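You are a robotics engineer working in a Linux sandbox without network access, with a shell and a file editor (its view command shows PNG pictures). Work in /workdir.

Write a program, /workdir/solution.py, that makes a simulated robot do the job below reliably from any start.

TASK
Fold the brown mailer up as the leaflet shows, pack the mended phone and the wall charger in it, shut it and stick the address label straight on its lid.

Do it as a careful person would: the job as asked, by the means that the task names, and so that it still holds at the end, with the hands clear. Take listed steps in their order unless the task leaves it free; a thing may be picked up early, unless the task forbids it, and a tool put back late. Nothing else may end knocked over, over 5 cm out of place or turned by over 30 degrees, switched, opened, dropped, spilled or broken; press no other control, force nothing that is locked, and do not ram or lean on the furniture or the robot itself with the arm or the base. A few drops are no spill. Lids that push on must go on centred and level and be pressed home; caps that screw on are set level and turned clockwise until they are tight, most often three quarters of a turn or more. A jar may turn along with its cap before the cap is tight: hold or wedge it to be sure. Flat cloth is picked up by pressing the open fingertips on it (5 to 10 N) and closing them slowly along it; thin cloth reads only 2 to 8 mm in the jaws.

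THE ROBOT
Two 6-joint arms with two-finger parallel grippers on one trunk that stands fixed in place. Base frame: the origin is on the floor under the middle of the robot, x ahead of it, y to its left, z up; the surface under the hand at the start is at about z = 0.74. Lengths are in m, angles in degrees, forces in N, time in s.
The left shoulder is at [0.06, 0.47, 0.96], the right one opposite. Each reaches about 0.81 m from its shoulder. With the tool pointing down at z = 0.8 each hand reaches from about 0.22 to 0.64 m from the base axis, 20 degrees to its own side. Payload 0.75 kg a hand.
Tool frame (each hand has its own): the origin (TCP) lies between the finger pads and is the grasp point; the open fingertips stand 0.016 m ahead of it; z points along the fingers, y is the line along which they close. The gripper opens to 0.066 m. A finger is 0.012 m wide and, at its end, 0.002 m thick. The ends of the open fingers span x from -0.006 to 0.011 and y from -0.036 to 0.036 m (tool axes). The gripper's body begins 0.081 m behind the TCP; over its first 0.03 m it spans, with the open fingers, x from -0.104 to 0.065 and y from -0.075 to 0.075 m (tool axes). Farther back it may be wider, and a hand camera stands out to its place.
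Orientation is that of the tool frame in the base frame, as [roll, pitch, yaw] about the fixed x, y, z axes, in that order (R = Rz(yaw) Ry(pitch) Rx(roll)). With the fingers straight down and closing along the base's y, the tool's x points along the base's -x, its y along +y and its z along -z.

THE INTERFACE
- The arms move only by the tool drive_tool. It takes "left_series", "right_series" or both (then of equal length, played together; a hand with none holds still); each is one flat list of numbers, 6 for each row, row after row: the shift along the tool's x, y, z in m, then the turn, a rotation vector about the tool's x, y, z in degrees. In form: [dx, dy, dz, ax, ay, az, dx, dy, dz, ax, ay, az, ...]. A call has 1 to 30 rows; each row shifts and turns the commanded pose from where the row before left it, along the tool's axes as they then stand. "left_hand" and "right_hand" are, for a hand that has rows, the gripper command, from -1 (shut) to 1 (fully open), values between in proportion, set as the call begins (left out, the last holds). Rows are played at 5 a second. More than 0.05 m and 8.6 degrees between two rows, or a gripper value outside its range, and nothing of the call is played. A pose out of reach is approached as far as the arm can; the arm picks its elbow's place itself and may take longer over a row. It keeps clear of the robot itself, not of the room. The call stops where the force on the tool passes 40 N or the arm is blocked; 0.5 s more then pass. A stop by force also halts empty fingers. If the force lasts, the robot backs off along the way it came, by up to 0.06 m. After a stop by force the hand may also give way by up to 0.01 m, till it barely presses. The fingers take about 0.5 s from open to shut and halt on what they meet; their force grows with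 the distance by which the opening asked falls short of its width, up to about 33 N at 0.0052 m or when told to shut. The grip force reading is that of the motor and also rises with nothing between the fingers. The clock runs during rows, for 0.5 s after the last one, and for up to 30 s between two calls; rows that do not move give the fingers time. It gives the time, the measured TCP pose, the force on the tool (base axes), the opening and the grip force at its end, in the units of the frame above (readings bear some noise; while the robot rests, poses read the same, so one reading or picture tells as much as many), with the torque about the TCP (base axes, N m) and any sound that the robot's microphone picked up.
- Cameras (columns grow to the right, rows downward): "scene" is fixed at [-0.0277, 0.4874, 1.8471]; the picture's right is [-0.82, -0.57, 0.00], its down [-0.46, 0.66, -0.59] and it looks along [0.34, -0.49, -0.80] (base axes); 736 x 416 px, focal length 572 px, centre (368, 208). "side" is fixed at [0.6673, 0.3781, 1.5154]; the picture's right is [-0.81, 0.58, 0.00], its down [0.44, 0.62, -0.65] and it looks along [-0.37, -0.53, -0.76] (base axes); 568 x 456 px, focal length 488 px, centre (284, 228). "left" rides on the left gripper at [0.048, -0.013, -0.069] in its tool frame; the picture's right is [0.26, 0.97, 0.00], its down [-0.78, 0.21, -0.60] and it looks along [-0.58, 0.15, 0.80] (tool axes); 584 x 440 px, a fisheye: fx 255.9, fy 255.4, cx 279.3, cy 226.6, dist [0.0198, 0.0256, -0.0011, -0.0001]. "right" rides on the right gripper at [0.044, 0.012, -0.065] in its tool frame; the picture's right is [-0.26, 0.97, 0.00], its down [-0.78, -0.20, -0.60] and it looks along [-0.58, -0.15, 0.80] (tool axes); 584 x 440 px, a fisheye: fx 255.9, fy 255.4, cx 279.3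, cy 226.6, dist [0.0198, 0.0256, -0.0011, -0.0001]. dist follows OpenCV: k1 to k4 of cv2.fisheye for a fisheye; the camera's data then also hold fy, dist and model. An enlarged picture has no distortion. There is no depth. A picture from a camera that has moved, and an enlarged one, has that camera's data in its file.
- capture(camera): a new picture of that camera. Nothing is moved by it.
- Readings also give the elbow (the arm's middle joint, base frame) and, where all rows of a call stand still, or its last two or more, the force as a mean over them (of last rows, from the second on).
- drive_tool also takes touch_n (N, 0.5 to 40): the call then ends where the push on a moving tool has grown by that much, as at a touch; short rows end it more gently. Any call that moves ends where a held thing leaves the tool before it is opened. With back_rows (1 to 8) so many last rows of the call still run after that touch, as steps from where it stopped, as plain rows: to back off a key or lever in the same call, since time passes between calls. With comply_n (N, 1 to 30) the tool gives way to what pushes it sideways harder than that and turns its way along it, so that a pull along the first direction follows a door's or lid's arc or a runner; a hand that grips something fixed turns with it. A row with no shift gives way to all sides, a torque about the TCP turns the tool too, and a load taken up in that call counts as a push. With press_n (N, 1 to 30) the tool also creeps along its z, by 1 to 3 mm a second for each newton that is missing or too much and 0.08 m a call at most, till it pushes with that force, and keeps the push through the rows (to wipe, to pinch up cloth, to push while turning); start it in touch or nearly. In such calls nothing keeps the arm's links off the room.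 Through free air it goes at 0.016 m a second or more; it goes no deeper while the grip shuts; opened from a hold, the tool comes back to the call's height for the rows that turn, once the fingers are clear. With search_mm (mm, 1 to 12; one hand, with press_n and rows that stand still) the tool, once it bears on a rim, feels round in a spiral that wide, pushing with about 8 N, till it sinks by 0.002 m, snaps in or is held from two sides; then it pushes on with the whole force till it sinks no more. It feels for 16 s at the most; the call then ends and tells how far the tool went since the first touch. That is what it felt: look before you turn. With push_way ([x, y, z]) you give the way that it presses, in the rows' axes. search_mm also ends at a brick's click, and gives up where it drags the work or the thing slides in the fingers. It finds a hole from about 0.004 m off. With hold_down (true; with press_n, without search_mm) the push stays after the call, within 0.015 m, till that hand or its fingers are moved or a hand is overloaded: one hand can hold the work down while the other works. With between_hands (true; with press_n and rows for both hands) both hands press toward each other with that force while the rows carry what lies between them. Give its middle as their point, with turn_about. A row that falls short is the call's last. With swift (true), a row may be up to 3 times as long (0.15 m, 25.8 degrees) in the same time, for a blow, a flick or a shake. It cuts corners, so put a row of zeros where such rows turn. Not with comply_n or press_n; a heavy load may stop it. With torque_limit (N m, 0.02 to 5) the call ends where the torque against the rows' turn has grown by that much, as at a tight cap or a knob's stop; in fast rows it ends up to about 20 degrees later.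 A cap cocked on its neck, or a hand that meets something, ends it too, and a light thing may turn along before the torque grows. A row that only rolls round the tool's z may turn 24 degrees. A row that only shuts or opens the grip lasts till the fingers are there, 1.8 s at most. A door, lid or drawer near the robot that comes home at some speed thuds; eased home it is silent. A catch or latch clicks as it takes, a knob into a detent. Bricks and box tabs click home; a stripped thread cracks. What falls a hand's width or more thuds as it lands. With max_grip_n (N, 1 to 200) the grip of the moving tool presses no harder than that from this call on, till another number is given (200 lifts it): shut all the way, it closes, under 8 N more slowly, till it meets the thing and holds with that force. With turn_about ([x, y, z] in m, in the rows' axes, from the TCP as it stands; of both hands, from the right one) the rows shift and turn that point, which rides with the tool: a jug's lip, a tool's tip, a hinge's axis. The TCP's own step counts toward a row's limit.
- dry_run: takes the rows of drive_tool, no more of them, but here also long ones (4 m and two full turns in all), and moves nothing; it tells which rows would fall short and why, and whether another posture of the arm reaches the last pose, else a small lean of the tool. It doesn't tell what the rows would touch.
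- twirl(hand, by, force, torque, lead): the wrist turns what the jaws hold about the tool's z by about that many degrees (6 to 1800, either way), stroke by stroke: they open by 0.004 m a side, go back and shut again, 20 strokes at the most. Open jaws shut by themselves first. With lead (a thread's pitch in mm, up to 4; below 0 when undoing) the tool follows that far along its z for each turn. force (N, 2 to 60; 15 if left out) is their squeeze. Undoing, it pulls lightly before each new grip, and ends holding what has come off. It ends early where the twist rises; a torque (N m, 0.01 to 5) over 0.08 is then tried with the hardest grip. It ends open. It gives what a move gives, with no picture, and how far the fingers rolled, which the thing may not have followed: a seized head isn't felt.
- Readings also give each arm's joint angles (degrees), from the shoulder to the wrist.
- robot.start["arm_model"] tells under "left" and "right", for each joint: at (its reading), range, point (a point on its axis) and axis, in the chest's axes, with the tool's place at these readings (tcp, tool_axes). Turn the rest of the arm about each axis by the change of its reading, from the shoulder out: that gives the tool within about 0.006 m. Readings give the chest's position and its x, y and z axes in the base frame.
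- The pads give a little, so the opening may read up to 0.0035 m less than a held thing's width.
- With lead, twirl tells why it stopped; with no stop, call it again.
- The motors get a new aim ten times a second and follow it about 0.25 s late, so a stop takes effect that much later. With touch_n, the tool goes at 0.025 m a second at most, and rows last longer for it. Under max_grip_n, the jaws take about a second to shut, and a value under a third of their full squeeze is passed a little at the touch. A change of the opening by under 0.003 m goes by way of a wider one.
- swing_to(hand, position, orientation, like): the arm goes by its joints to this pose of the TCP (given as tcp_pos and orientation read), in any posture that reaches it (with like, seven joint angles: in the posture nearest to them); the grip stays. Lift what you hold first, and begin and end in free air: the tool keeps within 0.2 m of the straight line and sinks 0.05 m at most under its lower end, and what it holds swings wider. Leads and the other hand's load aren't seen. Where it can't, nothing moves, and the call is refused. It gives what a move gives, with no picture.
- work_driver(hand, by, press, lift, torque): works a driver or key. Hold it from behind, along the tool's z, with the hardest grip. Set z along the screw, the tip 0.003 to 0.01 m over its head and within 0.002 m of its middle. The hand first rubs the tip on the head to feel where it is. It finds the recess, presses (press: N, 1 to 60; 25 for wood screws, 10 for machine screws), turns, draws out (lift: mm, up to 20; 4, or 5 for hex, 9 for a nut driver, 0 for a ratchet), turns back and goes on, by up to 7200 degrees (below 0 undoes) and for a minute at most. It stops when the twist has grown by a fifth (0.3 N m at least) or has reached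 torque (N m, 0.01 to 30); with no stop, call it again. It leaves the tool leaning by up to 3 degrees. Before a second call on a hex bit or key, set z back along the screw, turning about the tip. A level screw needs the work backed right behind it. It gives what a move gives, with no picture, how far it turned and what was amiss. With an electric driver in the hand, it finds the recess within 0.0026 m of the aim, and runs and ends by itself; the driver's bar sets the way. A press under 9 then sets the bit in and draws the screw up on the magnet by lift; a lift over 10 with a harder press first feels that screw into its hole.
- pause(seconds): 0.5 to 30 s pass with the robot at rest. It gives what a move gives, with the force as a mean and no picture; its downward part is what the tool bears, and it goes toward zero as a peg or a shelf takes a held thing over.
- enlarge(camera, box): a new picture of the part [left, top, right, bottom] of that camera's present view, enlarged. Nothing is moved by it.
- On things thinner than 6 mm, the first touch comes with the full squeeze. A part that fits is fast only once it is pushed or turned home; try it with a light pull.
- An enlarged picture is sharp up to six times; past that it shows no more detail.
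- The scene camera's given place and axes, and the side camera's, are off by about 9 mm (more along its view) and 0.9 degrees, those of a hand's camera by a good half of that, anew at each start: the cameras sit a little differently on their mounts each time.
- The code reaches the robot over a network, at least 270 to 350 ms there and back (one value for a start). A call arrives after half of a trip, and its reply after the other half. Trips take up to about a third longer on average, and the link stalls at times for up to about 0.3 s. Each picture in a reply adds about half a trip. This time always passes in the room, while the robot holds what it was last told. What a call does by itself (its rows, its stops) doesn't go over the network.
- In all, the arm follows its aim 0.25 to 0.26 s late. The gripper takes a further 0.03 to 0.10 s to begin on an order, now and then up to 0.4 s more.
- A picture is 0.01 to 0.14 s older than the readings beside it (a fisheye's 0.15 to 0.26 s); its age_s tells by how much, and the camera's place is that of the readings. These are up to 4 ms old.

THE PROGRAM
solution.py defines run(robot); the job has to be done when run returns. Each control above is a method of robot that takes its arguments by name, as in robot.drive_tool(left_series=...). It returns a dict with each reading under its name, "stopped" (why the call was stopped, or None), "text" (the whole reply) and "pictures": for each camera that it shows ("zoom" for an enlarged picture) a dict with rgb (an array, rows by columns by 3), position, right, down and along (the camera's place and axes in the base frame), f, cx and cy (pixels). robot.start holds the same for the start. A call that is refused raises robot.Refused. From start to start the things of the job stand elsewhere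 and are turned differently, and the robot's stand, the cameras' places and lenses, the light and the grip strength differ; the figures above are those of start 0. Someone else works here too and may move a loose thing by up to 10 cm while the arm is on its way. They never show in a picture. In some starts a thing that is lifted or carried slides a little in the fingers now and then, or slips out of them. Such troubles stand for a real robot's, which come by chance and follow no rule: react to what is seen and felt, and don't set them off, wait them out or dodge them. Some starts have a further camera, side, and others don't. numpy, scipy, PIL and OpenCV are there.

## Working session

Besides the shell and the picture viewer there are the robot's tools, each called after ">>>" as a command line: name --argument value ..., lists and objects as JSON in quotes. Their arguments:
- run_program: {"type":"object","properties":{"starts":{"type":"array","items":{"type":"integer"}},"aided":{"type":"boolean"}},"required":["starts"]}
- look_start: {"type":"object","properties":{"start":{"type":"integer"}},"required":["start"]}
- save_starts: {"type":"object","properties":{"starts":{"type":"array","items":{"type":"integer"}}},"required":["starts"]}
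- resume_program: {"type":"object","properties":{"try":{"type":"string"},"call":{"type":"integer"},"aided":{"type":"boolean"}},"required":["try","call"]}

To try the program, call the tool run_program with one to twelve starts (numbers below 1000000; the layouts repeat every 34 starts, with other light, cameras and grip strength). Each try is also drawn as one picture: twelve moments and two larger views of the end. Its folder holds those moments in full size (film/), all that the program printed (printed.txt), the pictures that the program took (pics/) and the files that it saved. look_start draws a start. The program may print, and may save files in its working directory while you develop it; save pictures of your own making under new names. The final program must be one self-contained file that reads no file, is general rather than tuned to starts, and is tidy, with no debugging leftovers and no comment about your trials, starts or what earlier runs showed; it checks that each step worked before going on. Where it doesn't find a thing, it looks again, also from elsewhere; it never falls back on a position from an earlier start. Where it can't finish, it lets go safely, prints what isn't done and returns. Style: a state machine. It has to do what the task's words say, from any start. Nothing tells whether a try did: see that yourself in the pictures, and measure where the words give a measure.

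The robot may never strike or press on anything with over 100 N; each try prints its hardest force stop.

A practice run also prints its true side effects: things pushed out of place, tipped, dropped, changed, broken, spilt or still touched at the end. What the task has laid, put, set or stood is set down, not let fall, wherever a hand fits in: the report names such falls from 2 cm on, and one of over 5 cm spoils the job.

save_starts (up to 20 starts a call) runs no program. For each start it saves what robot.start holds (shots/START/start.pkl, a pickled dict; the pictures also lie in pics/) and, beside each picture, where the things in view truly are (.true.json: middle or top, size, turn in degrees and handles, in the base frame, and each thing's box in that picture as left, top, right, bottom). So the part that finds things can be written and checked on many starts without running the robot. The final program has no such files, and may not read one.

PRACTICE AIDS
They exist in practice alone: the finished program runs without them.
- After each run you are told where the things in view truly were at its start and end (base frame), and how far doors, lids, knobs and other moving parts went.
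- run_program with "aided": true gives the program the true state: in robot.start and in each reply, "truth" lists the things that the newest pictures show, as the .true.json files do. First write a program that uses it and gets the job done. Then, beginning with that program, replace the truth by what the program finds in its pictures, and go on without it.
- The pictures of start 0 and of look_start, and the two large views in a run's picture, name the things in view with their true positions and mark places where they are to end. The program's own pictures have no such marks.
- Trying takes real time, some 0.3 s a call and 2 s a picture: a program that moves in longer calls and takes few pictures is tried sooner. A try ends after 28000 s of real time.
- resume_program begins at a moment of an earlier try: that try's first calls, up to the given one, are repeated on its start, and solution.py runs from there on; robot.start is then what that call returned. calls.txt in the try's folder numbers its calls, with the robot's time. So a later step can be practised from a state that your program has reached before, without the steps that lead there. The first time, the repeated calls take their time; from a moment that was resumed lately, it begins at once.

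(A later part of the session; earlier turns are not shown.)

```bash
cd /workdir; cat src/bench.py src/sight.py src/job.py src/dev4.py; cat tools/env.py
```

```text
# ---------------------------------------------------------------- moving about the bench

def hand(side, tip, lean=(0, 0), spin=-90, finger=None, gap=66, low=False):
    """A hand pose in the mailer's frame (mm), written for the right hand and mirrored for the left.

    lean: to where the hand leans from its tip, along u and v; spin: on which side its camera is;
    finger: the tip is that of the finger on this side; low: the tip's lowest corner counts."""
    mirror = np.array([SIGN[side], 1, 1])
    z = -unit([*np.tan(np.radians(lean)), 1]) * mirror
    R = axes(z, np.cross(-UP, np.array([cosd(spin), sind(spin), 0]) * mirror))
    p = np.array(tip, float) * mirror / 1000
    if finger is not None:
        p -= R[:, 1] * np.sign(R[:, 1] @ (np.array([*finger, 0]) * mirror)) * gap / 2000
    if low:
        p[2] += 0.005 * abs(R[2, 0]) + 0.002 * abs(R[2, 1])
    return pose(p, R)


def touching(side, name, spot, folds, lean, spin, off=0):
    """The pose that lays shut fingertips on the outer face of a panel of the right half, or off mm from it.

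    Where the finger's flank would meet the panel's edge first, the tip stands that much farther off."""
    P = panel_poses(folds)[name]
    normal, edge = -P[:3, 2], apply(P, RIM[RIM_PANEL == NAMES.index(name)])
    tip = apply(P, [spot[0] / 1000, spot[1] / 1000, 0]) * 1000
    tip += normal * (np.abs(normal @ hand('right', tip, lean, spin)[:3, :2]) @ [5, 2])
    while hand_distance(hand('right', tip, lean, spin), 0, edge).min() < 0:
        tip += normal
    return hand(side, tip + off * normal, lean, spin)


class Bench(Hands):
    """Both hands, with what is known of the mailer and of the things round it."""

    def __init__(self, robot):
        super().__init__(robot)
        self.box, self.folds = None, dict.fromkeys(CREASES, 0.)

    def clearance(self, X):
        return np.ones(X.shape[:-1])

    def room(self, T, gap, X):
        """The least distance of a hand from the points X, the table, the robot's stand and the things about."""
        P = hand_points(T, gap)
        stand = np.maximum(P[:, 0] - STAND_FRONT, P[:, 2] - STAND_TOP).min()
        near = X[np.abs(X - apply(T, [0, 0, -0.1])).max(1) < 0.2]
        return min(P[:, 2].min() - TABLE, stand, self.clearance(P).min(), hand_distance(T, gap, near).min(initial=1))

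    def parking(self, side, like=None):
        """A pose beside the mailer from which the hand's camera sees it."""
        T = on_table(0.3, self.box[1, 3], -90) @ hand(side, [220, 0, 160], (25, 0))
        return T if like is None else pose(T[:3, 3], axes(T[:3, 2], like[:3, 1]))

    def travel(self, side, T, gap=None):
        """Take a hand to a pose by a way that is clear, and set its opening."""
        arm, other = self.arm[side], self.arm[OTHER[side]]
        gap = arm.grip if gap is None else gap
        A, goal = arm.goal, arm.posture(T)
        if goal is None:
            raise Trouble(f'the {side} hand cannot reach {np.round(T[:3, 3], 3)}')
        X = np.vstack([hand_points(other.T, other.gap), card_points(self.box, self.folds)])
        width = max(gap, arm.gap)
        ends = [self.room(A, width, X), self.room(T, width, X)]
        over = lambda P, h: raised(P, max(0, h - (P[2, 3] - TABLE) * 1000))
        ways = [[]] + [[over(A, h), over(T, h)] for h in (60, 110, 160)]
        for h in (0, 110, 160):
            for back in (0, 50):
                ways.append([over(backed(A, back), h), self.parking(side, A), self.parking(side, T), over(backed(T, back), h)])
        best, most = None, -0.004
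        for way in ways:
            stops = [arm.aim] + [arm.posture(P) for P in way] + [goal]
            if any(q is None for q in stops):
                continue
            path = []
            for a, b in zip(stops, stops[1:]):
                n = max(np.abs(b - a).max() / 0.13, apart(arm.true(a), arm.true(b))[0] / 0.03)
                path += list(np.linspace(a, b, int(np.ceil(n)) + 1)[1:])
            spare = 1
            for P in map(arm.true, path):
                need = min(0.02, *(e + 0.15 * apart(P, E)[0] for e, E in zip(ends, (A, T))))
                spare = min(spare, self.room(P, width, X) - need)
            if spare > most:
                best, most = path or [goal], spare
            if most > -0.001:
                break
        if best is None:
            raise Trouble(f'the {side} hand finds no clear way to {np.round(T[:3, 3], 3)}')
        self.lead({side: best}, {side: gap}, {side: np.zeros(3)}, free=True, wait=1)

    def park(self, *sides):
        for side in sides:
            if apart(self.arm[side].goal, self.parking(side)) > (0.005, 0):
                self.travel(side, self.parking(side))

    def press(self, force, gap=0, **spots):
        """Set the fingertips on these spots and bear down."""
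        for side, T in spots.items():
            self.travel(side, raised(T, 16), gap)
        self.go(**{s: [raised(T, h) for h in (6, 2, -1.5)] for s, T in spots.items()}, step=0.005)
        self.go(force={s: -force * UP for s in spots}, wait=1)

    def relax(self, *sides):
        """Stop pushing, so that the hands stay where they are."""
        for s in sides:
            self.arm[s].trim = np.zeros(6)
        self.lead({s: [self.arm[s].q] for s in sides}, force={s: np.zeros(3) for s in sides})

    def lift_off(self, *sides, by=25):
        self.relax(*sides)
        self.go(**{s: [raised(self.arm[s].goal, h) for h in (5, by)] for s in sides}, step=0.012)

# ---------------------------------------------------------------- seeing

# Hand poses from which a hand's camera looks at the blank: tip (mm), lean, spin.
VIEWS = (((260, 60, 190), (0, -15), -90), ((150, 10, 150), (45, 0), -90), ((110, 130, 160), (30, -30), -90),
         ((0, 70, 150), (40, -15), -140), ((70, 90, 150), (20, 5), 180), ((130, 60, 210), (5, -20), 185),
         ((120, 30, 150), (10, 10), -90), ((40, 30, 160), (20, -25), -20), ((110, 50, 150), (10, -5), 35),
         ((60, 40, 220), (25, -10), -60))
# How far off joints, arm base, hand camera and fixed camera may be.
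ARM_DOUBT = np.r_[np.radians([1.5, 1, 1, 3, 2, 4]), [0.003] * 3, np.radians([0.4] * 3), [0.005] * 3, np.radians([0.5] * 3)]
CAMERA_DOUBT = np.r_[0.008, 0.008, 0.015, np.radians([0.9] * 3)]


class Sight(Bench):
    """Finds the true places of cameras, hands and things."""

    def __init__(self, robot):
        super().__init__(robot)
        self.cameras = robot.start['pictures']
        self.fixed = [name for name in self.cameras if name not in SIDES]
        self.nominal = {name: camera_pose(data) for name, data in self.cameras.items()}
        for side, arm in self.arm.items():
            self.nominal[side] = inv(arm.measured @ TIP) @ self.nominal[side]
        self.mount = dict(self.nominal)

    def eye(self, name, q=None):
        return self.arm[name].true(q) @ self.mount[name] if name in SIDES else self.mount[name]

    def picture(self, name, data):
        q = self.arm[name].q if name in SIDES else None
        picture = Picture(data, self.eye(name, q), np.vstack([STAND_BALLS] + [arm.balls() for arm in self.arm.values()]))
        picture.name, picture.q = name, q
        return picture

    def capture(self, name):
        return self.picture(name, self.robot.capture(camera=name)['pictures'][name])

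    def close_up(self, name, X):
        """A fixed camera's enlarged picture of these points."""
        whole = self.picture(name, self.cameras[name])
        px, size = whole.pixels(X), np.array(whole.clear.shape[::-1])
        half = size / 2 * np.clip(((np.ptp(px, axis=0) + 30) / size).max(), 0.25, 0.9)
        middle = np.clip((px.min(0) + px.max(0)) / 2, half, size - half)
        box = np.r_[middle - half, middle + half].astype(int).tolist()
        return self.picture(name, self.robot.enlarge(camera=name, box=box)['pictures']['zoom'])

    def tour(self):
        """Pictures of the blank and its surroundings from all cameras, with the hands high above the table."""
        self.park(*SIDES)
        frame = on_table(np.clip(self.box[0, 3], 0.29, 0.33), self.box[1, 3], -90)
        pictures = []
        for side in SIDES:
            for view in VIEWS:
                T = frame @ hand(side, *view)
                if self.arm[side].ease(T[None])[0] > 4:
                    self.travel(side, T, OPEN)
                    pictures.append(self.capture(side))
            self.park(side)
            pictures.append(self.capture(side))
            for name in self.fixed:
                pictures += [self.capture(name), self.close_up(name, card_points(self.box, {}))]
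        return pictures

    def adjust(self, x):
        """Take these corrections for the blank, the arms and the cameras."""
        self.box = on_table(*x[:3])
        for (side, arm), d in zip(self.arm.items(), x[3:39].reshape(2, 18) * ARM_DOUBT):
            shoulder = pose(arm.chain.points[1])
            arm.offset, arm.base = d[:6], shoulder @ nudge(d[6:12]) @ inv(shoulder)
            self.mount[side] = self.nominal[side] @ nudge(d[12:])
        for name, d in zip(self.fixed, x[39:].reshape(-1, 6) * CAMERA_DOUBT):
            self.mount[name] = self.nominal[name] @ nudge(d)

    def calibrate(self, pictures):
        """Find the corrections under which all pictures show the blank in one place. Gives the share of them that do."""
        x = np.r_[where(self.box), np.zeros(36 + 6 * len(self.fixed))]
        self.adjust(x)
        for p in pictures:
            turn_to_blank(p, self.box)
        for reaches in ((14, 10, 7, 5, 3, 3), (7, 5, 3, 3), (4, 3, 3)):
            fits = []
            for p in pictures:
                H, count = fit_to_blank(p, self.box, reaches)
                doubt = 4 * np.linalg.inv(H) + np.diag(np.repeat([0.0003, 0.001], 3) ** 2)
                if count > 40:
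                    fits.append((p, inv(self.box) @ p.T, np.linalg.inv(np.linalg.cholesky(doubt))))

            def misfits(x):
                self.adjust(x)
                return np.array([W @ deviation(self.box @ T, self.eye(p.name, p.q)) for p, T, W in fits]).reshape(-1, 6)

            def residuals(x):
                r = misfits(x)
                return np.r_[(r / (1 + np.sum(r * r, 1, keepdims=True) / 25) ** 0.4).ravel(), x[3:]]
            x = least_squares(residuals, x, x_scale=np.r_[0.003, 0.003, 0.5, np.ones(len(x) - 3)], max_nfev=25).x
            agree = np.linalg.norm(misfits(x), axis=1) < 8
            for p in pictures:
                p.T = self.eye(p.name, p.q)
        return min(sum(ok and fit[0].name == side for ok, fit in zip(agree, fits)) for side in SIDES) / len(VIEWS)

class Job(Sight):
    def survey(self):
        self.box = find_blank([self.picture(name, data) for name, data in self.cameras.items()])[1]
        for side, arm in self.arm.items():
            self.swing(side, arm.q)
        pictures = self.tour()
        pickle.dump([(p.name,p.q,p.balls,p.data) for p in pictures],open('tour.pkl','wb'))  #dev
        return 'next'

import pickle
np.set_printoptions(precision=4,suppress=True,linewidth=170)
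_out=[]
def print(*a): _out.append(' '.join(str(x) for x in a))
_init=Picture.__init__
def _keep(s,data,T,balls): _init(s,data,T,balls); s.data=data
Picture.__init__=_keep
def run(robot):
    job=Job(robot)
    try: job.survey()
    except Exception:
        import traceback,sys; print([(f.name,f.lineno) for f in traceback.extract_tb(sys.exc_info()[2])][1:],repr(sys.exc_info()[1])[:200])
    finally:
        pickle.dump(robot.start,open('start.pkl','wb')); open('out.txt','w').write('\n'.join(_out)+'\n')
import sys,pickle,glob,json,time; RESUME=None
import os
for f in ('base','motion','shape','card','eyes','bench','sight','plan','job'):
    if os.path.exists(f'/workdir/src/{f}.py'): exec(compile(open(f'/workdir/src/{f}.py').read(),f,'exec'))
np.set_printoptions(precision=3,suppress=True,linewidth=170)
def things(k):
    out={}
    for f in glob.glob(f'/workdir/shots/{k%34}/pics/*.true.json'):
        for t in json.load(open(f))['things']: out[t['name']]=t
    return out
def start(k): return pickle.load(open(f'/workdir/shots/{k}/start.pkl','rb'))
def sheet(ims,cols,w,path='/workdir/view/a.png'):
    ims=[np.ascontiguousarray(np.clip(i,0,255).astype(np.uint8)) for i in ims]; ims=[cv2.cvtColor(i,cv2.COLOR_GRAY2RGB) if i.ndim==2 else i for i in ims]
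    ims=[cv2.resize(i,(w,int(w*i.shape[0]/i.shape[1])),interpolation=cv2.INTER_AREA) for i in ims]; h=max(i.shape[0] for i in ims)
    ims=[np.pad(i,((0,h-i.shape[0]),(0,0),(0,0))) for i in ims]; ims+=[ims[0]*0]*(-len(ims)%cols)
    cv2.imwrite(path,np.vstack([np.hstack(ims[i:i+cols]) for i in range(0,len(ims),cols)])[...,::-1])
def tag(im,t): im=np.ascontiguousarray(np.clip(im,0,255).astype(np.uint8)); cv2.putText(im,str(t),(3,18),0,.6,(255,255,0),2); return im
def load_tour(d,noside=False):
    class R: start=pickle.load(open(d+'/start.pkl','rb'))
    if noside: R.start['pictures'].pop('side',None)
    g=Job(R); g.box=find_blank([g.picture(n,x) for n,x in g.cameras.items()])[1]; P=[]
    for n,q,balls,data in pickle.load(open(d+'/tour.pkl','rb')):
        if noside and n=='side': continue
        p=Picture(data,g.eye(n,q),balls); p.name,p.q,p.raw=n,q,data['rgb']; P.append(p)
    return g,P
def overlay(p,box,folds,reach=3,scale=1):
    im=cv2.resize(p.raw,None,fx=scale,fy=scale,interpolation=cv2.INTER_CUBIC).astype(np.float32); im[...,1]+=40*(1-cv2.resize(p.clear,None,fx=scale,fy=scale)); im=np.clip(im,0,255).astype(np.uint8)
    X,*_=edges_in_view(folds,apply(inv(box),p.T[:3,3]))
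    for q in p.pixels(apply(box,X)): cv2.circle(im,tuple(((q.clip(-9,3000)+.5)*scale).astype(int)),1,(255,0,0),-1)
    return im
TOURS={int(d.split('start')[1]):d for d in glob.glob('/workdir/runs/071_*')}
```

```bash
cd /workdir; cat src/fold.py
```

```text
# ---------------------------------------------------------------- the job

class Job(Bench):

    def drag(self, target, spots=((115, 20), (115, 20))):
        weight = 6
        self.press(weight, **{s: self.at(s, [*p, 2.6], (20, -10), low=True) for s, p in zip(SIDES, spots)})
        D = target @ inv(self.box)
        now = {s: self.arm[s].goal for s in SIDES}
        to = {s: pose(apply(D, T[:3, 3]), T[:3, :3]) for s, T in now.items()}
        self.go(force={s: weight * (0.25 * unit(to[s][:3, 3] - now[s][:3, 3]) - UP) for s in SIDES})
        self.go(**to, step=0.012)
        self.box = target
        self.settle(*SIDES, within=0.005, tries=2)
        self.lift_off(*SIDES)

    def place(self):
        self.look()
        self.drag(pose([.368, -.05, TABLE], rot([0, 0, np.radians(-103)])))
        for s in SIDES:
            self.park(s)
        return 'raise_front'

    def raise_front(self):
        """Grip the front wall between its crease and its edge, and lever it up."""
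        self.look()
        s = self.main = 'right'
        tilt, v = -3.5, -51.3
        at = lambda z, lean, v=-52.3, gap=66: self.at(s, [28, v, z], (0, lean), 0, (0, 1), gap)
        self.travel(s, at(16, tilt, v), OPEN)
        self.go(**{s: at(7, tilt, v)}, step=0.004)
        self.settle(s)
        self.go(**{s: at(1.5, tilt, v)}, step=0.003)
        self.go(force={s: -17 * UP}, wait=1)
        self.st('down', s)  #dev
        gap = self.close(s, 0.045, 15, wait=7) * 1000
        self.st('squeezed', s)  #dev
        if gap > 58:
            self.close(s, 0.045, 25, wait=4)
            gap = self.close(s, 0.045, 15) * 1000
            self.st('squeezed', s)  #dev
        while gap > 46:
            self.go(**{s: [at(1.5, a, gap=gap) for a in range(3, 28, 6)]}, turn=7)
            if self.arm[s].gap < gap / 1000 - 0.006:
                self.st('slipped', s)  #dev
                self.close(s, OPEN)
                self.lift_off(s)
                return 'raise_front'
            self.go(**{s: [at(1.5, a, gap=gap) for a in range(33, 54, 5)]}, turn=6, force={s: -12 * UP})
            self.st('turned', s)  #dev
            self.go(**{s: at(1.5, 53, -51.5)}, grip={s: OPEN}, force={s: -10 * UP}, wait=1)
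            self.go(**{s: [at(1.5, a, -51.5) for a in range(45, -1, -5)]}, turn=6)
            gap = self.close(s, 0.042, 7, wait=7) * 1000
            self.st('squeezed', s)  #dev
        self.go(force={s: -3 * UP})
        self.close(s, 0, wait=5)
        self.folds['front'] = 90
        self.st('pinched', s)  #dev
        return 'crease_back'

    def crease_back(self):
        """With the back wall held flat, tip the floor up by the front wall."""
        s, o = self.main, OTHER[self.main]
        self.look()
        grasp = inv(self.box) @ self.arm[s].T
        self.go(**{s: pose([.32, -.04, TABLE], rot([0, 0, np.radians(-96)])) @ grasp}, step=0.015, force={s: np.zeros(3)})
        self.look()
        grasp = inv(self.box) @ self.arm[s].T
        self.press(12, **{o: self.at(o, [45, 95, 2.6], (25, 8), low=True)})
        self.st('held')  #dev
        at = lambda a: self.box @ pose([grasp[0, 3], 0.0515 - 0.103 * cosd(a), 0.103 * sind(a) + .001], grasp[:3, :3])
        self.go(**{s: [at(a) for a in range(4, 85, 8)]}, step=0.016)
        self.st('tipped')  #dev
        self.go(**{s: [at(a) for a in (70, 55, 40)]}, step=0.016)
        self.ease(o)
        self.go(**{o: self.at(o, [110, 60, 110], (25, 0)), s: at(20)}, step=0.02)
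        self.go(**{s: [at(a) for a in (10, 0)]}, step=0.016)
        self.st('lowered')  #dev
        self.go(**{s: pose([.375, -.02, TABLE], rot([0, 0, np.radians(-92)])) @ grasp}, step=0.015)
        self.look()
        self.close(s, 0.03)
        self.go(**{s: self.at(s, [35, -80, 80], (0, 0), 0)}, grip={s: 0.05})
        return 'stand_front'

    def sweep(self, side, stops, force, step=0.015):
        """Push a panel along through poses, each with the direction in which the hand pushes there."""
        for T, way in stops:
            self.go(**{side: T}, force={side: force * way}, step=step)

    def way(self, side, u, v, z=0):
        return self.box[:3, :3] @ [SIGN[side] * u, v, z]

    def stand_front(self):
        """Push the front wall over with the floor held down."""
        s, o = self.main, OTHER[self.main]
        self.look()
        self.press(16, **{o: self.at(o, [42, 32, 2.6], (22, 0), -90, low=True)})
        at = lambda a, off=0: self.at(s, *contact('front', (25, -96), {'front': a}, (22, np.interp(a, [40, 100], [0, -5])), -90, off=off))
        a0 = self.folds['front']
        start = self.at(s, [25, -51.5 - 59 * cosd(a0) - 24, max(8, 59 * sind(a0) - 18)], (22, 0))
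        self.travel(s, raised(start, 45), 0)
        self.go(**{s: start}, step=0.015)
        self.settle(s, within=0.002)
        self.st('start')  #dev
        for a in (60, 90, 120, 140, 150, 155):  #dev
            push = 2.5 * self.way(s, 0, sind(a), cosd(a))
            self.go(**{s: [at(x) for x in np.linspace(a0, a, 4)[1:]]}, step=0.012, force={s: push, o: -16 * UP - push * [.3, .3, 0]})  #dev
            a0 = a  #dev
            self.st('front')  #dev
        self.shot('side', [0, 0, 50], 250)  #dev
        self.go(**{s: [at(x) for x in np.linspace(a, 70, 8)]}, force={s: np.zeros(3), o: -16 * UP})
        self.go(**{s: raised(at(70), 40)})
        self.lift_off(o)
        return 'stand_back'

    def stand_back(self):
        """Push the lid over from behind, so far that the back wall stays upright."""
        s, o = self.main, OTHER[self.main]
        self.look()
        self.park(o)
        self.hold(s)
        self.shift(s, .315, -.04, -96)
        self.let_go(s)
        self.look()
        self.press(15, gap=0.06, **{o: self.at(o, [160, 0, 2.6], (25, 0), 180, low=True)})

        def at(a):
            r, lean = np.interp(a, [85, 140, 146], [180, 65, 50]), np.interp(a, [70, 125], [58, 20])
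            return self.at(s, [np.interp(a, [85, 140], [45, 10]), 51.5 + r * cosd(a) + 6 * sind(a), r * sind(a) - 3 * cosd(a)], (lean, np.interp(a, [70, 110], [0, 10])), -90)
        a0 = self.folds['back'] - 9
        self.travel(s, backed(at(a0), 45), 0)
        self.go(**{s: at(a0)}, step=0.015)
        for a, f in ((90, .5), (120, 1), (146, 3), (162, 15)):
            self.go(**{s: [at(x) for x in np.linspace(a0, a, 7)]}, step=0.025, force={s: f * self.way(s, 0, -sind(a), cosd(a))}, wait=1)
            a0 = a
        self.look()  #dev
        self.st('back', s)  #dev
        self.go(**{s: at(146)}, force={s: np.zeros(3)})
        self.go(**{s: [at(x) for x in np.linspace(140, 80, 10)] + [backed(at(80), 80)]})
        self.lift_off(o)
        return 'fold_ears'

    def hold(self, side, u=45, lean=25):
        """Take the front wall between the fingers of this hand and bear down on it."""
        a = self.folds['front']
        at = lambda z: self.at(side, [u, -51.5 - 45 * cosd(a), z], (lean, 0), 180)
        self.travel(side, backed(at(32), 50), 0.036)
        self.go(**{side: at(32)}, step=0.015)
        self.settle(side, within=0.002)
        self.close(side, 0, wait=4)
        self.look()
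        self.st('holds', side)  #dev

    def shift(self, side, x, y, yaw):
        grasp = inv(self.box) @ self.arm[side].T
        self.go(**{side: pose([x, y, TABLE], rot([0, 0, np.radians(yaw)])) @ grasp}, step=0.015, force={side: -UP})
        self.settle(side, within=0.003, tries=2)
        self.look()
        self.st('shifted', side)  #dev

    def let_go(self, side):
        self.ease(side)
        self.close(side, 0.036)
        self.go(**{side: backed(self.arm[side].goal, 55)})

    def ears(self, s, which=(('bear', 1), ('fear', -1))):
        for ear, t in which:
            at = lambda a, off=0: self.at(s, *contact(ear + 'R', (122, 72 * t), {'front': 90, 'back': 88, ear + 'R': a}, (50, 0), -90, off=off))
            a0 = self.folds[ear + s[0].upper()]
            self.travel(s, backed(at(a0, 14), 40), 0)
            self.go(**{s: at(a0, 14)}, step=0.015)
            self.settle(s, within=0.002)
            for a in (45, 100, 130, 160):
                self.go(**{s: [at(x) for x in np.linspace(a0, a, 5)[1:]]}, force={s: -1.0 * self.way(s, sind(a), t * cosd(a))}, step=0.012)
                a0 = a
            self.look()  #dev
            self.st(ear, s)  #dev
            self.go(**{s: [at(a) for a in (135, 110, 95, 85)] + [backed(at(85), 60)]}, force={s: np.zeros(3)}, step=0.012)
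            self.look()  #dev
            self.st('rest', s)  #dev

    def right_back(self, s):
        at = lambda a, off=0: self.at(s, *contact('back', (70, 92), {'back': a}, (55, 12), -90, off=off))
        self.travel(s, backed(at(78, 12), 70), 0)
        self.go(**{s: at(78, 12)}, step=0.02)
        self.go(**{s: at(97)}, step=0.005, force={s: self.way(s, 0, -1)})
        self.go(**{s: at(80, 6)}, step=0.004, force={s: np.zeros(3)})
        self.go(**{s: backed(at(80, 10), 70)})
        self.look()  #dev
        self.st('righted', s)  #dev

    def fold_ears(self):
        s = 'right'
        self.look()
        self.park(s)
        self.hold(OTHER[s])
        self.shift(OTHER[s], .35, -.02, -90)
        self.go(force={OTHER[s]: -8 * UP}, wait=1)
        self.ears(s)
        self.right_back(s)
        return 'fold_sides'

    def fold_sides(self):
        self.side_up('right')
        self.roll('right')
        return 'left_side'

    def left_side(self):
        s, o = 'left', 'right'
        self.let_go(s)
        self.park(s)
        self.look()
        self.hold(o)
        self.shift(o, .315, -.06, -90)
        self.go(force={o: -8 * UP}, wait=1)
        self.ears(s)
        self.side_up(s)
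        self.roll(s)
        return 'wings'

    def side_up(self, s):
        o = OTHER[s]
        self.look()
        home = self.arm[o].goal
        lean = lambda a: np.interp(a, [25, 45, 70, 92], [50, 42, 32, 22])
        at = lambda a: self.at(s, *contact('innerR', (186, -12), {'outerR': a}, (lean(a), 0), np.interp(a, [45, 70, 92], [-90, -45, 30])))
        edge = self.box @ pose([-0.212 * SIGN[s], 0, 0]) if self.folds['outer' + o[0].upper()] < 45 else self.box @ pose([-0.09 * SIGN[s], 0, 0])
        rolled = lambda a: edge @ pose(R=rot([0, -SIGN[s] * np.radians(a), 0])) @ inv(edge) @ home
        self.travel(s, self.at(s, [235, -12, 22], (50, 0)), 0)
        top = 12 if self.folds['outer' + o[0].upper()] < 45 else 15
        self.go(**{o: [rolled(a) for a in (4, 8, top)]}, force={o: np.zeros(3)})
        self.look()  #dev
        self.st('lifted')  #dev
        self.go(**{s: self.at(s, [182, -12, 22], (50, 0))}, step=0.012)
        self.st('under')  #dev
        self.go(**{s: [at(22), at(30), at(38)], o: [rolled(a) for a in (8, 4, 0)]}, step=0.012)
        self.go(force={o: -8 * UP}, wait=1)
        self.st('lowered')  #dev
        for a in (65, 92):
            self.go(**{s: [at(a - 18), at(a - 9), at(a)]}, force={s: 0.7 * self.way(s, -sind(a), 0, cosd(a))}, step=0.015)
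            self.look()  #dev
            self.st('up')  #dev

    def roll(self, s):
        at = lambda u, z, lean=0, gap=9: self.at(s, [u, -8, z], (lean, -6), 90, (-1, 0), gap)
        self.go(**{s: at(88, 100, 15, 0)})
        self.settle(s, within=0.002, tries=2)
        for u, z, lean, gap, f in ((82, 82, 12, 45, 1), (73, 72, 5, 45, 2), (69, 62, 0, 45, 4), (48, 60, 0, 49, 1.5), (47, 50, 0, 48, 1), (52, 38, 0, 42, 1),
                                   (58, 26, 0, 34, 1), (59, 11, 0, 32, 0)):
            self.go(**{s: at(u, z, lean, gap)}, grip={s: gap / 1000}, force={s: -f * UP}, step=0.008, max_grip_n=25, sliding=True)
        self.go(**{s: [at(90 - g, z, 0, g) for g, z in ((26, 11), (20, 13), (14, 15), (9, 17))]}, grip={s: 0}, force={s: UP}, step=0.004, max_grip_n=25, sliding=True, wait=3)
        self.st('closed', s)  #dev
        self.go(**{s: at(81, 10)}, force={s: -14 * UP}, step=0.003, sliding=True, wait=1)
        self.ease(s)
        self.close(s, 0.03)
        self.go(**{s: at(69, 80, 0, 30)})
        top = lambda z: self.at(s, [79.5, -8, z], (0, -6), 0)
        self.go(**{s: top(70)}, grip={s: 0}, turn=8)
        self.settle(s)
        self.go(**{s: top(61)}, step=0.003)
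        self.go(force={s: -9 * UP}, wait=1)
        self.lift_off(s)
        self.look()  #dev
        self.st('free', s)  #dev

    def wing(self, s):
        at = lambda a, off=0: self.at(s, *contact('wingR', (117, 155), {'back': np.interp(a, [80, 130], [91, 84]), 'lid': np.interp(a, [70, 140], [10, -8]), 'wingR': a}, (55, np.interp(a, [60, 150], [0, -25])), -90, off=off))
        self.look()
        a0 = 0
        self.travel(s, backed(at(a0, 34), 50), 0)
        self.go(**{s: at(a0, 34)}, step=0.015)
        self.settle(s, within=0.002)
        kept = dict(self.folds)  #dev
        for a in (20, 45, 70, 100, 130, 160, 172):
            self.go(**{s: [at(x) for x in np.linspace(a0, a, 4)]}, force={s: -1.6 * self.way(s, sind(a), cosd(a))}, step=0.012)
            a0 = a
            self.look()  #dev
            self.st('wing', s)  #dev
            self.folds = dict(kept)  #dev
        self.go(**{s: [at(a) for a in (150, 130, 110, 95, 85)] + [backed(at(85), 60)]}, force={s: np.zeros(3)}, step=0.012)
        self.look()  #dev
        self.st('rest', s)  #dev

    def wings(self):
        self.wing('left')
        self.let_go('right')
        self.park('right')
        self.look()
        self.hold('left', 20, 12)
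        self.shift("left", .33, -.03, -90)
        self.go(force={'left': -8 * UP}, wait=1)
        self.wing('right')
        return 'lean_lid'

    def lean_lid(self):
        s = 'right'
        self.look()
        self.folds.update(lid=-1, back=85)  #dev
        kept = dict(self.folds)
        tuck = lambda **change: self.box @ panel_poses({**kept, **change})['tuck']
        v = apply(inv(self.box) @ tuck(), [0, 0.246, CARD / 2]) * 1000
        T = self.at(s, [20, v[1], v[2]], (20, 4), 180)
        self.travel(s, backed(T, 40), OPEN)
        self.go(**{s: T}, step=0.015)
        self.settle(s, within=0.002)
        self.close(s, 0, wait=4)
        self.st('pinched', s)  #dev
        grasp = inv(tuck()) @ T
        for f in (0.3, 0.6, 0.8, 1):
            self.go(**{s: [tuck(lid=-92 * x, tuck=125 * x) @ grasp for x in (f - 0.1, f)]}, step=0.015, sliding=True)
            self.look()  #dev
            self.st('lid')  #dev
        self.go(**{s: [tuck(lid=-72, tuck=98) @ grasp, tuck(lid=-52, tuck=72) @ grasp]}, step=0.015, sliding=True)
        self.close(s, 0.04)
        self.go(**{s: backed(self.arm[s].goal, 50)})
        self.let_go('left')
        self.park('left')
        self.look()  #dev
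        self.st('free', s)  #dev
        self.shot('side', [0, 30, 50], 200)  #dev
        return 'pack'

    def pack(self):
        s = 'right'
        for name, height, floor in (('mended phone', 16, 2.6), ('wall charger', 18, 18.6)):
            self.park(s)
            self.look()
            t = self.robot.truth[name]  #dev
            for flip in (0, 180):
                thing = pose([*t['centre'][:2], TABLE], rot([0, 0, np.radians(t['yaw'] + flip)]))
                at = lambda frame, z: placed(frame, s, [0, 0, z], (8, 0), 180)
                if self.arm[s].posture(at(thing, 6)) is not None and thing[1, 0] < 0.3:
                    break
            self.travel(s, at(thing, 40), OPEN)
            self.go(**{s: at(thing, 24)})
            self.settle(s, within=0.002)
            self.go(**{s: at(thing, 5)}, step=0.008)
            self.close(s, 0, wait=4)
            self.st('gripped', s)  #dev
            place = self.box @ pose([0, 0.003, 0])
            self.go(**{s: at(thing, 90)}, step=0.015)
            print(self.robot.pause(seconds=1)['right_force'], self.robot.truth[name])  #dev
            self.travel(s, at(place, 90))
            self.settle(s, within=0.002)
            self.st('over', s)  #dev
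            self.go(**{s: at(place, 30 + floor)}, step=0.015)
            self.go(**{s: at(place, 6 + floor)}, step=0.006)
            self.st('down', s)  #dev
            self.close(s, self.arm[s].gap + 0.006, wait=3)
            self.go(**{s: at(place, 25 + floor)}, step=0.008)
            self.go(**{s: at(place, 90)})
            self.look()  #dev
            self.st('packed', s)  #dev
            print(self.robot.truth[name])  #dev
        self.shot('side', [0, 30, 50], 200)  #dev
        return 'shut'

    def shut(self):
        s = 'right'
        self.look()
        if self.folds['lid'] > 85:
            return 'label'
        on_wall = lambda z: self.at('left', [86, 0, z], (42, 0), 0, gap=60, low=True)
        self.travel('left', on_wall(80), 0.06)
        self.go(left=on_wall(68))
        self.settle('left')
        self.go(left=on_wall(60), step=0.003)
        self.go(force={'left': -8 * UP}, wait=1)
        self.st('steadied', 'left')  #dev
        spot = lambda panel, r, **folds: apply(panel_poses({'back': np.interp(folds['lid'], [-45, -30], [85, 89]), **folds})[panel], [0.02, 0.2102 + r / 1000, 0]) * 1000

        def behind(lid, r, lean, gap=66, off=0):
            ridge = spot('lid', 0, lid=lid)
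            tip = max(spot('lid', -r, lid=lid), ridge - r * np.array([0, sind(lean), cosd(lean)]), key=lambda p: p[1])
            return self.at(s, tip + [0, off, 0], (10, lean), 180, (0, 1), gap)

        def astride(lid, tuck, a, b):
            A, B = spot('lid', -a, lid=lid), spot('tuck', b, lid=lid, tuck=tuck)
            gap = np.linalg.norm(A - B)
            return self.at(s, A, (10, np.degrees(np.arcsin((B[2] - A[2]) / gap))), 180, (0, 1), gap), gap / 1000
        lid = self.folds['lid']
        stages = [(28, 68, 26, 38), (35, 82, 33, 36), (42, 96, 40, 35), (49, 108, 46, 34), (57, 116, 50, 34), (66, 114, 51, 32), (74, 108, 49, 24), (80, 102, 47, 15)]
        if lid < 20:
            self.travel(s, backed(behind(lid, 16, 0, off=22), 70), OPEN)
            self.go(**{s: behind(lid, 16, 0, off=22)}, step=0.02)
            self.settle(s, within=0.003)
            self.go(**{s: [behind(*p) for p in [(lid, 16, 0), (-35, 16, 0), (-20, 16, 3), (-5, 16, 15), (8, 17, 28), (16, 20, 36), (24, 23, 36)]]}, step=0.015, force={s: self.way(s, 0, -0.7)})
        else:
            T, gap = astride(lid, self.folds['tuck'], 30, 38)
            self.travel(s, backed(T, 30), OPEN)
            self.go(**{s: T}, grip={s: gap}, step=0.01)
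            stages = [(max(lid, p[0]), *p[1:]) for p in stages[1:]]
        for p in stages:
            T, gap = astride(*p)
            self.go(**{s: T}, grip={s: gap}, step=0.01, force={s: np.interp(p[0], [28, 66], [0.7, 2.8]) * self.way(s, 0, -0.1, -1)}, max_grip_n=12, sliding=True, wait=1)
            self.peek()  #dev
            self.st('astride %d %d g%d' % (p[0], p[1], gap * 1000), s)  #dev
        on_lid = lambda lid, r, lean, gap=66: self.at(s, spot('lid', -r, lid=lid), (10, lean), 180, (0, 1), gap)
        self.go(**{s: on_lid(82, 47, 0)}, grip={s: OPEN}, sliding=True)
        self.peek()  #dev
        self.st('released', s)  #dev
        self.go(**{s: on_lid(91, 47, 0)}, step=0.004, force={s: -7 * UP}, sliding=True, wait=1)
        self.peek()  #dev
        self.st('pressed', s)  #dev
        self.go(**{s: on_lid(91, 47, -9)}, turn=4)
        self.go(**{s: on_lid(91, 47, -9, 54)}, grip={s: 0.048}, max_grip_n=5, wait=5, sliding=True)
        self.peek()  #dev
        self.st('squared', s)  #dev
        self.close(s, OPEN)
        self.lift_off(*SIDES)
        self.park(s)
        self.park('left')
        self.look()  #dev
        self.st('free', s)  #dev
        self.shot('side', [0, -20, 50], 150)  #dev
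        return 'shut'

    def label(self):
        s, o = 'left', 'right'
        self.look()
        self.press(5, gap=0.06, **{o: self.at(o, [0, 0, 62], (0, 0), -90, low=True)})
        self.shift(o, .37, -.02, -95)
        self.lift_off(o)
        self.park(o)
        return 'take_label'

    def take_label(self):
        s = 'left'
        self.look()
        t = self.robot.truth['address label']  #dev
        F = pose(t['centre'], rot([0, 0, np.radians(t['yaw'])]))
        at = lambda back, up=0: placed(F, s, [0, -28 - back, up], (0, -50), 0)
        self.travel(s, at(30, 30), 0.024)
        self.go(**{s: at(24)})
        self.settle(s)
        self.go(**{s: at(0)}, step=0.008)
        self.settle(s)
        where = lambda: apply(inv(self.box), self.arm[s].T[:3, 3]) * 1000  #dev
        self.shot('side', where(), 80)  #dev
        self.close(s, 0, wait=4)
        self.st('pinched', s)  #dev
        self.shot('side', where(), 80)  #dev
        self.shot(s)  #dev
        self.go(**{s: [at(2, 8), at(6, 25)]}, step=0.005)
        self.shot('side', where(), 80)  #dev
        self.go(**{s: at(20, 80)}, step=0.01)
        self.st('lifted', s)  #dev
        self.shot('side', where(), 80)  #dev
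        self.shot(s)  #dev
        print(self.robot.truth['address label'], self.arm[s].T[:3, 3])  #dev
        return 'put_label'

    def put_label(self):
        s, o = 'left', 'right'
        self.look()
        self.press(6, gap=0.06, **{o: self.at(o, [0, 0, 61], (0, 0), 180, low=True)})
        grasp = inv(self.box) @ self.arm[o].T
        target = pose([.38, -.02, TABLE], rot([0, 0, np.radians(-92)]))
        self.go(force={o: 6 * (0.4 * unit(target[:3, 3] - self.box[:3, 3]) - UP)})
        self.go(**{o: target @ grasp}, step=0.01)
        self.lift_off(o)
        self.look()
        self.st('moved')  #dev
        self.travel(o, self.at(o, [90, 25, 110], (30, 10), 180), 0)
        at = lambda a, up=0, back=0: self.at(s, [-14, 37 - 66 * cosd(a) - back, 61 + 66 * sind(a) + up], (0, -50), 0)
        self.travel(s, at(43, 30))
        self.go(**{s: at(43, 8)}, step=0.01)
        self.settle(s)
        self.st('over', s)  #dev
        self.shot('side', [14, 0, 70], 90)  #dev
        self.go(**{s: [at(43), at(35), at(27)]}, step=0.005)
        self.shot('side', [14, 0, 70], 90)  #dev
        self.go(**{s: [at(20), at(14), at(8, 0, -1)]}, step=0.005)
        self.st('laid', s)  #dev
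        self.shot('side', [14, 0, 70], 90)  #dev
        print(self.robot.truth['address label'])  #dev
        top = lambda v, z, u=14: self.at(o, [u, v, z], (30, 10), 180, low=True)
        self.go(**{o: [top(25, 80), top(25, 66)]})
        self.go(**{o: top(25, 60)}, step=0.003)
        self.go(force={o: -5 * UP}, wait=1)
        self.st('pressed')  #dev
        self.close(s, 0.008)
        self.shot('side', [14, 0, 70], 90)  #dev
        self.go(**{s: at(8, 0, 20)}, step=0.004, sliding=True)
        self.st('withdrawn')  #dev
        self.shot('side', [14, 0, 70], 90)  #dev
        self.go(**{s: at(8, 50, 30)}, sliding=True)
        self.park(s)
        self.lift_off(o)
        self.park(o)
        self.look()
        self.st('free')  #dev
        self.shot('side', [14, 0, 70], 90)  #dev
        print(self.robot.truth['address label'], self.box[:3, 3], self.robot.truth['brown mailer'])  #dev
        return 'next'
```

```bash
cd /workdir; cat src/dev3.py; cat mk.sh
```

```text
import pickle
np.set_printoptions(precision=4,suppress=True,linewidth=170)
_out=[]
def print(*a): _out.append(' '.join(str(x) for x in a))
SHORT={'back wall':'back','front wall':'front','tuck flap':'tuck','lid':'lid'}
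for _n,_s in (('left','L'),('right','R')):
    SHORT.update({_n+' '+a:b+_s for a,b in (('outer wall','outer'),('wall top','top'),('inner wall','inner'),('front ear','fear'),('back ear','bear'),('lid wing','wing'))})
class Spy:
    def __init__(s,robot):
        s.r=robot; s.start=robot.start; s.Refused=robot.Refused; s.log=[('',robot.start)]; s.truth={}; s.tag=''; s.note(robot.start); s.n=0; s.snaps={}
        if 'arm_model' not in s.start: s.start={**s.start,**RESUME[2]}
    def note(s,r):
        for t in r.get('truth') or []: s.truth[t['name'].replace('brown mailer ','')]=t
        s.seen={t['name'].replace('brown mailer ','') for t in r.get('truth') or []}
        if 't' in r: s.t=r['t']
        for k in r:
            if 'sound' in k or 'heard' in k: print('  SOUND',r[k])
        if r.get('stopped'): print('  STOP',r['stopped'][:110])
    def __getattr__(s,n):
        def f(**k):
            r=getattr(s.r,n)(**k); s.log.append((s.tag,r,n,k)); s.note(r); s.n+=1; return r
        return f
    def ang(s): return {SHORT[k]:v['now'] for k,v in s.truth.items() if k in SHORT}
    def box(s):
        A=[];Bp=[]
        for n,t in s.truth.items():
            if n not in s.seen: continue
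            sg=-1 if 'left' in n else 1; n=n.replace('left ','').replace('right ','')
            c={'outer wall':(88.3,0),'back wall':(0,51.5),'front wall':(0,-51.5)}.get(n)
            if c: A.append((sg*c[0]/1000,c[1]/1000)); Bp.append(t['pivot'][:2])
            if n=='brown mailer': A.append((0,0)); Bp.append(t['centre'][:2])
        m=s.truth['brown mailer']
        if len(A)<3: return pose([*m['centre'][:2],.74],rot([0,0,np.radians(m['yaw'])]))
        A=np.array(A)@[1,1j];Bp=np.array(Bp)@[1,1j]; a=np.angle(np.sum((Bp-Bp.mean())*np.conj(A-A.mean()))); t=Bp.mean()-A.mean()*np.exp(1j*a)
        return pose([t.real,t.imag,.74],rot([0,0,a]))
class Dev(Job):
    def __init__(s,robot):
        Job.__init__(s,robot); s.cams={c:{**v,'rgb':np.zeros(v['rgb'].shape[:2]+(0,))} for c,v in robot.start.get('pictures',{}).items() if c in ('scene','side')}
        s.state='place'
        if RESUME:
            arms,d,robot.truth=pickle.loads(RESUME[1]); robot.n=RESUME[0]; robot.note(robot.start); s.__dict__.update(d)
            for h,a in s.arm.items(): a.__dict__.update(arms[h])
            return
        for h,a in s.arm.items():
            a.offset,X,a.base=CAL[h]; a.mount=inv(TIP)@X; s.swing(h,a.posture(s.parking(h,pose(R=axes(-UP,[0,1,0])))))
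    def snap(s): s.robot.snaps[s.robot.n]=pickle.dumps(({h:{k:v for k,v in a.__dict__.items() if k!='chain'} for h,a in s.arm.items()},{k:v for k,v in s.__dict__.items() if k not in ('arm','robot')},s.robot.truth))
    def look(s):
        r=s.robot; r.tag='look'
        for c in s.cams: s.take(r.capture(camera=c))
        s.box=r.box(); s.folds.update(r.ang())
    def peek(s):
        s.robot.tag='look'; s.take(s.robot.capture(camera=list(s.cams)[-1]))
    def st(s,tag='',*hs):
        o=''
        for h in hs or SIDES:
            a=s.arm[h]; g=apply(inv(s.box)@a.goal,[0,0,0])*1000; p=apply(inv(s.box)@a.T,[0,0,0])*1000
            o+=f" {h[0]} {p[0]:.0f},{p[1]:.0f},{p[2]:.1f} e({p[0]-g[0]:.0f},{p[1]-g[1]:.0f},{p[2]-g[2]:.1f}) g{a.gap*1000:.1f}/{a.squeeze:.0f}"
        r=s.robot; s.snap(); D=inv(s.box)@r.box(); tilt=r.truth['brown mailer']['tilt']; now=r.ang(); last=s.__dict__.setdefault('shown',{})
        print(f"#{r.n} {tag}{o} box({D[0,3]*1000:.0f},{D[1,3]*1000:.0f},{np.degrees(np.arctan2(D[1,0],D[0,0])):.0f}{',t%d'%tilt if tilt else ''})",' '.join(f"{k}={v:.0f}" for k,v in now.items() if abs(v-last.get(k,0))>1.5))
        last.update({k:v for k,v in now.items() if abs(v-last.get(k,0))>1.5})
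    def shot(s,c,p=None,w=250,tag=''):
        s.robot.tag='S'+tag
        if c=='side' and c not in s.cams: c='scene'
        if p is None: return s.take(s.robot.capture(camera=c))
        cam=s.cams[c]; p=apply(s.box,np.array(p)/1000); d=p-cam['position']; z=d@cam['along']; q=np.array([cam['cx']+cam['f']*(d@cam['right'])/z, cam['cy']+cam['f']*(d@cam['down'])/z]); H,W=cam['rgb'].shape[:2]
        w=min(w/1000*cam['f']/z,W/2-1); h=w*H/W; x=np.clip(q[0],w,W-w); y=np.clip(q[1],h,H-h)
        return s.take(s.robot.enlarge(camera=c,box=[int(x-w),int(y-h),int(x+w),int(y+h)]))
def run(robot):
    robot=Spy(robot); job=Dev(robot)
    try:
        if START: job.state=START
        while job.state not in (STOP,None):
            job.snap(); print(f'== #{robot.n} {job.state}'); job.state=getattr(job,job.state)()
        job.snap(); print(f'== #{robot.n} {job.state}',{k:round(v) for k,v in robot.ang().items() if abs(v)>1})
    except Exception:
        import traceback,sys; print([(f.name,f.lineno) for f in traceback.extract_tb(sys.exc_info()[2])][1:],repr(sys.exc_info()[1])[:200])
    finally:
        pickle.dump(robot.log,open('log.pkl','wb')); pickle.dump(robot.snaps,open('snaps.pkl','wb')); open('out.txt','w').write('\n'.join(_out)+'\n')
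# sh mk.sh STOP [RUN CALL [START]]
cd /workdir
python3 - "$1" "$2" "$3" "$4" <<'P' > /tmp/resume.py
import sys,glob,pickle
print('STOP=%r; START=%r'%(sys.argv[1],sys.argv[4]))
if sys.argv[2]:
    d=glob.glob('runs/'+sys.argv[2]+'*')[0]; n=int(sys.argv[3]); k=int(d.split('start')[1])
    st=pickle.load(open(d+'/log.pkl','rb'))[0][1]
    if 'arm_model' not in st: st=pickle.load(open(f'shots/{k}/start.pkl','rb'))
    print('RESUME=',(n,pickle.load(open(d+'/snaps.pkl','rb'))[n],{k:v for k,v in st.items() if k in ('arm_model','chest position')}))
else: print('RESUME=None')
P
cat src/base.py src/motion.py src/shape.py src/vis0.py src/bench.py src/fold.py src/cal12.py /tmp/resume.py src/dev3.py > solution.py; python3 -m py_compile solution.py
```

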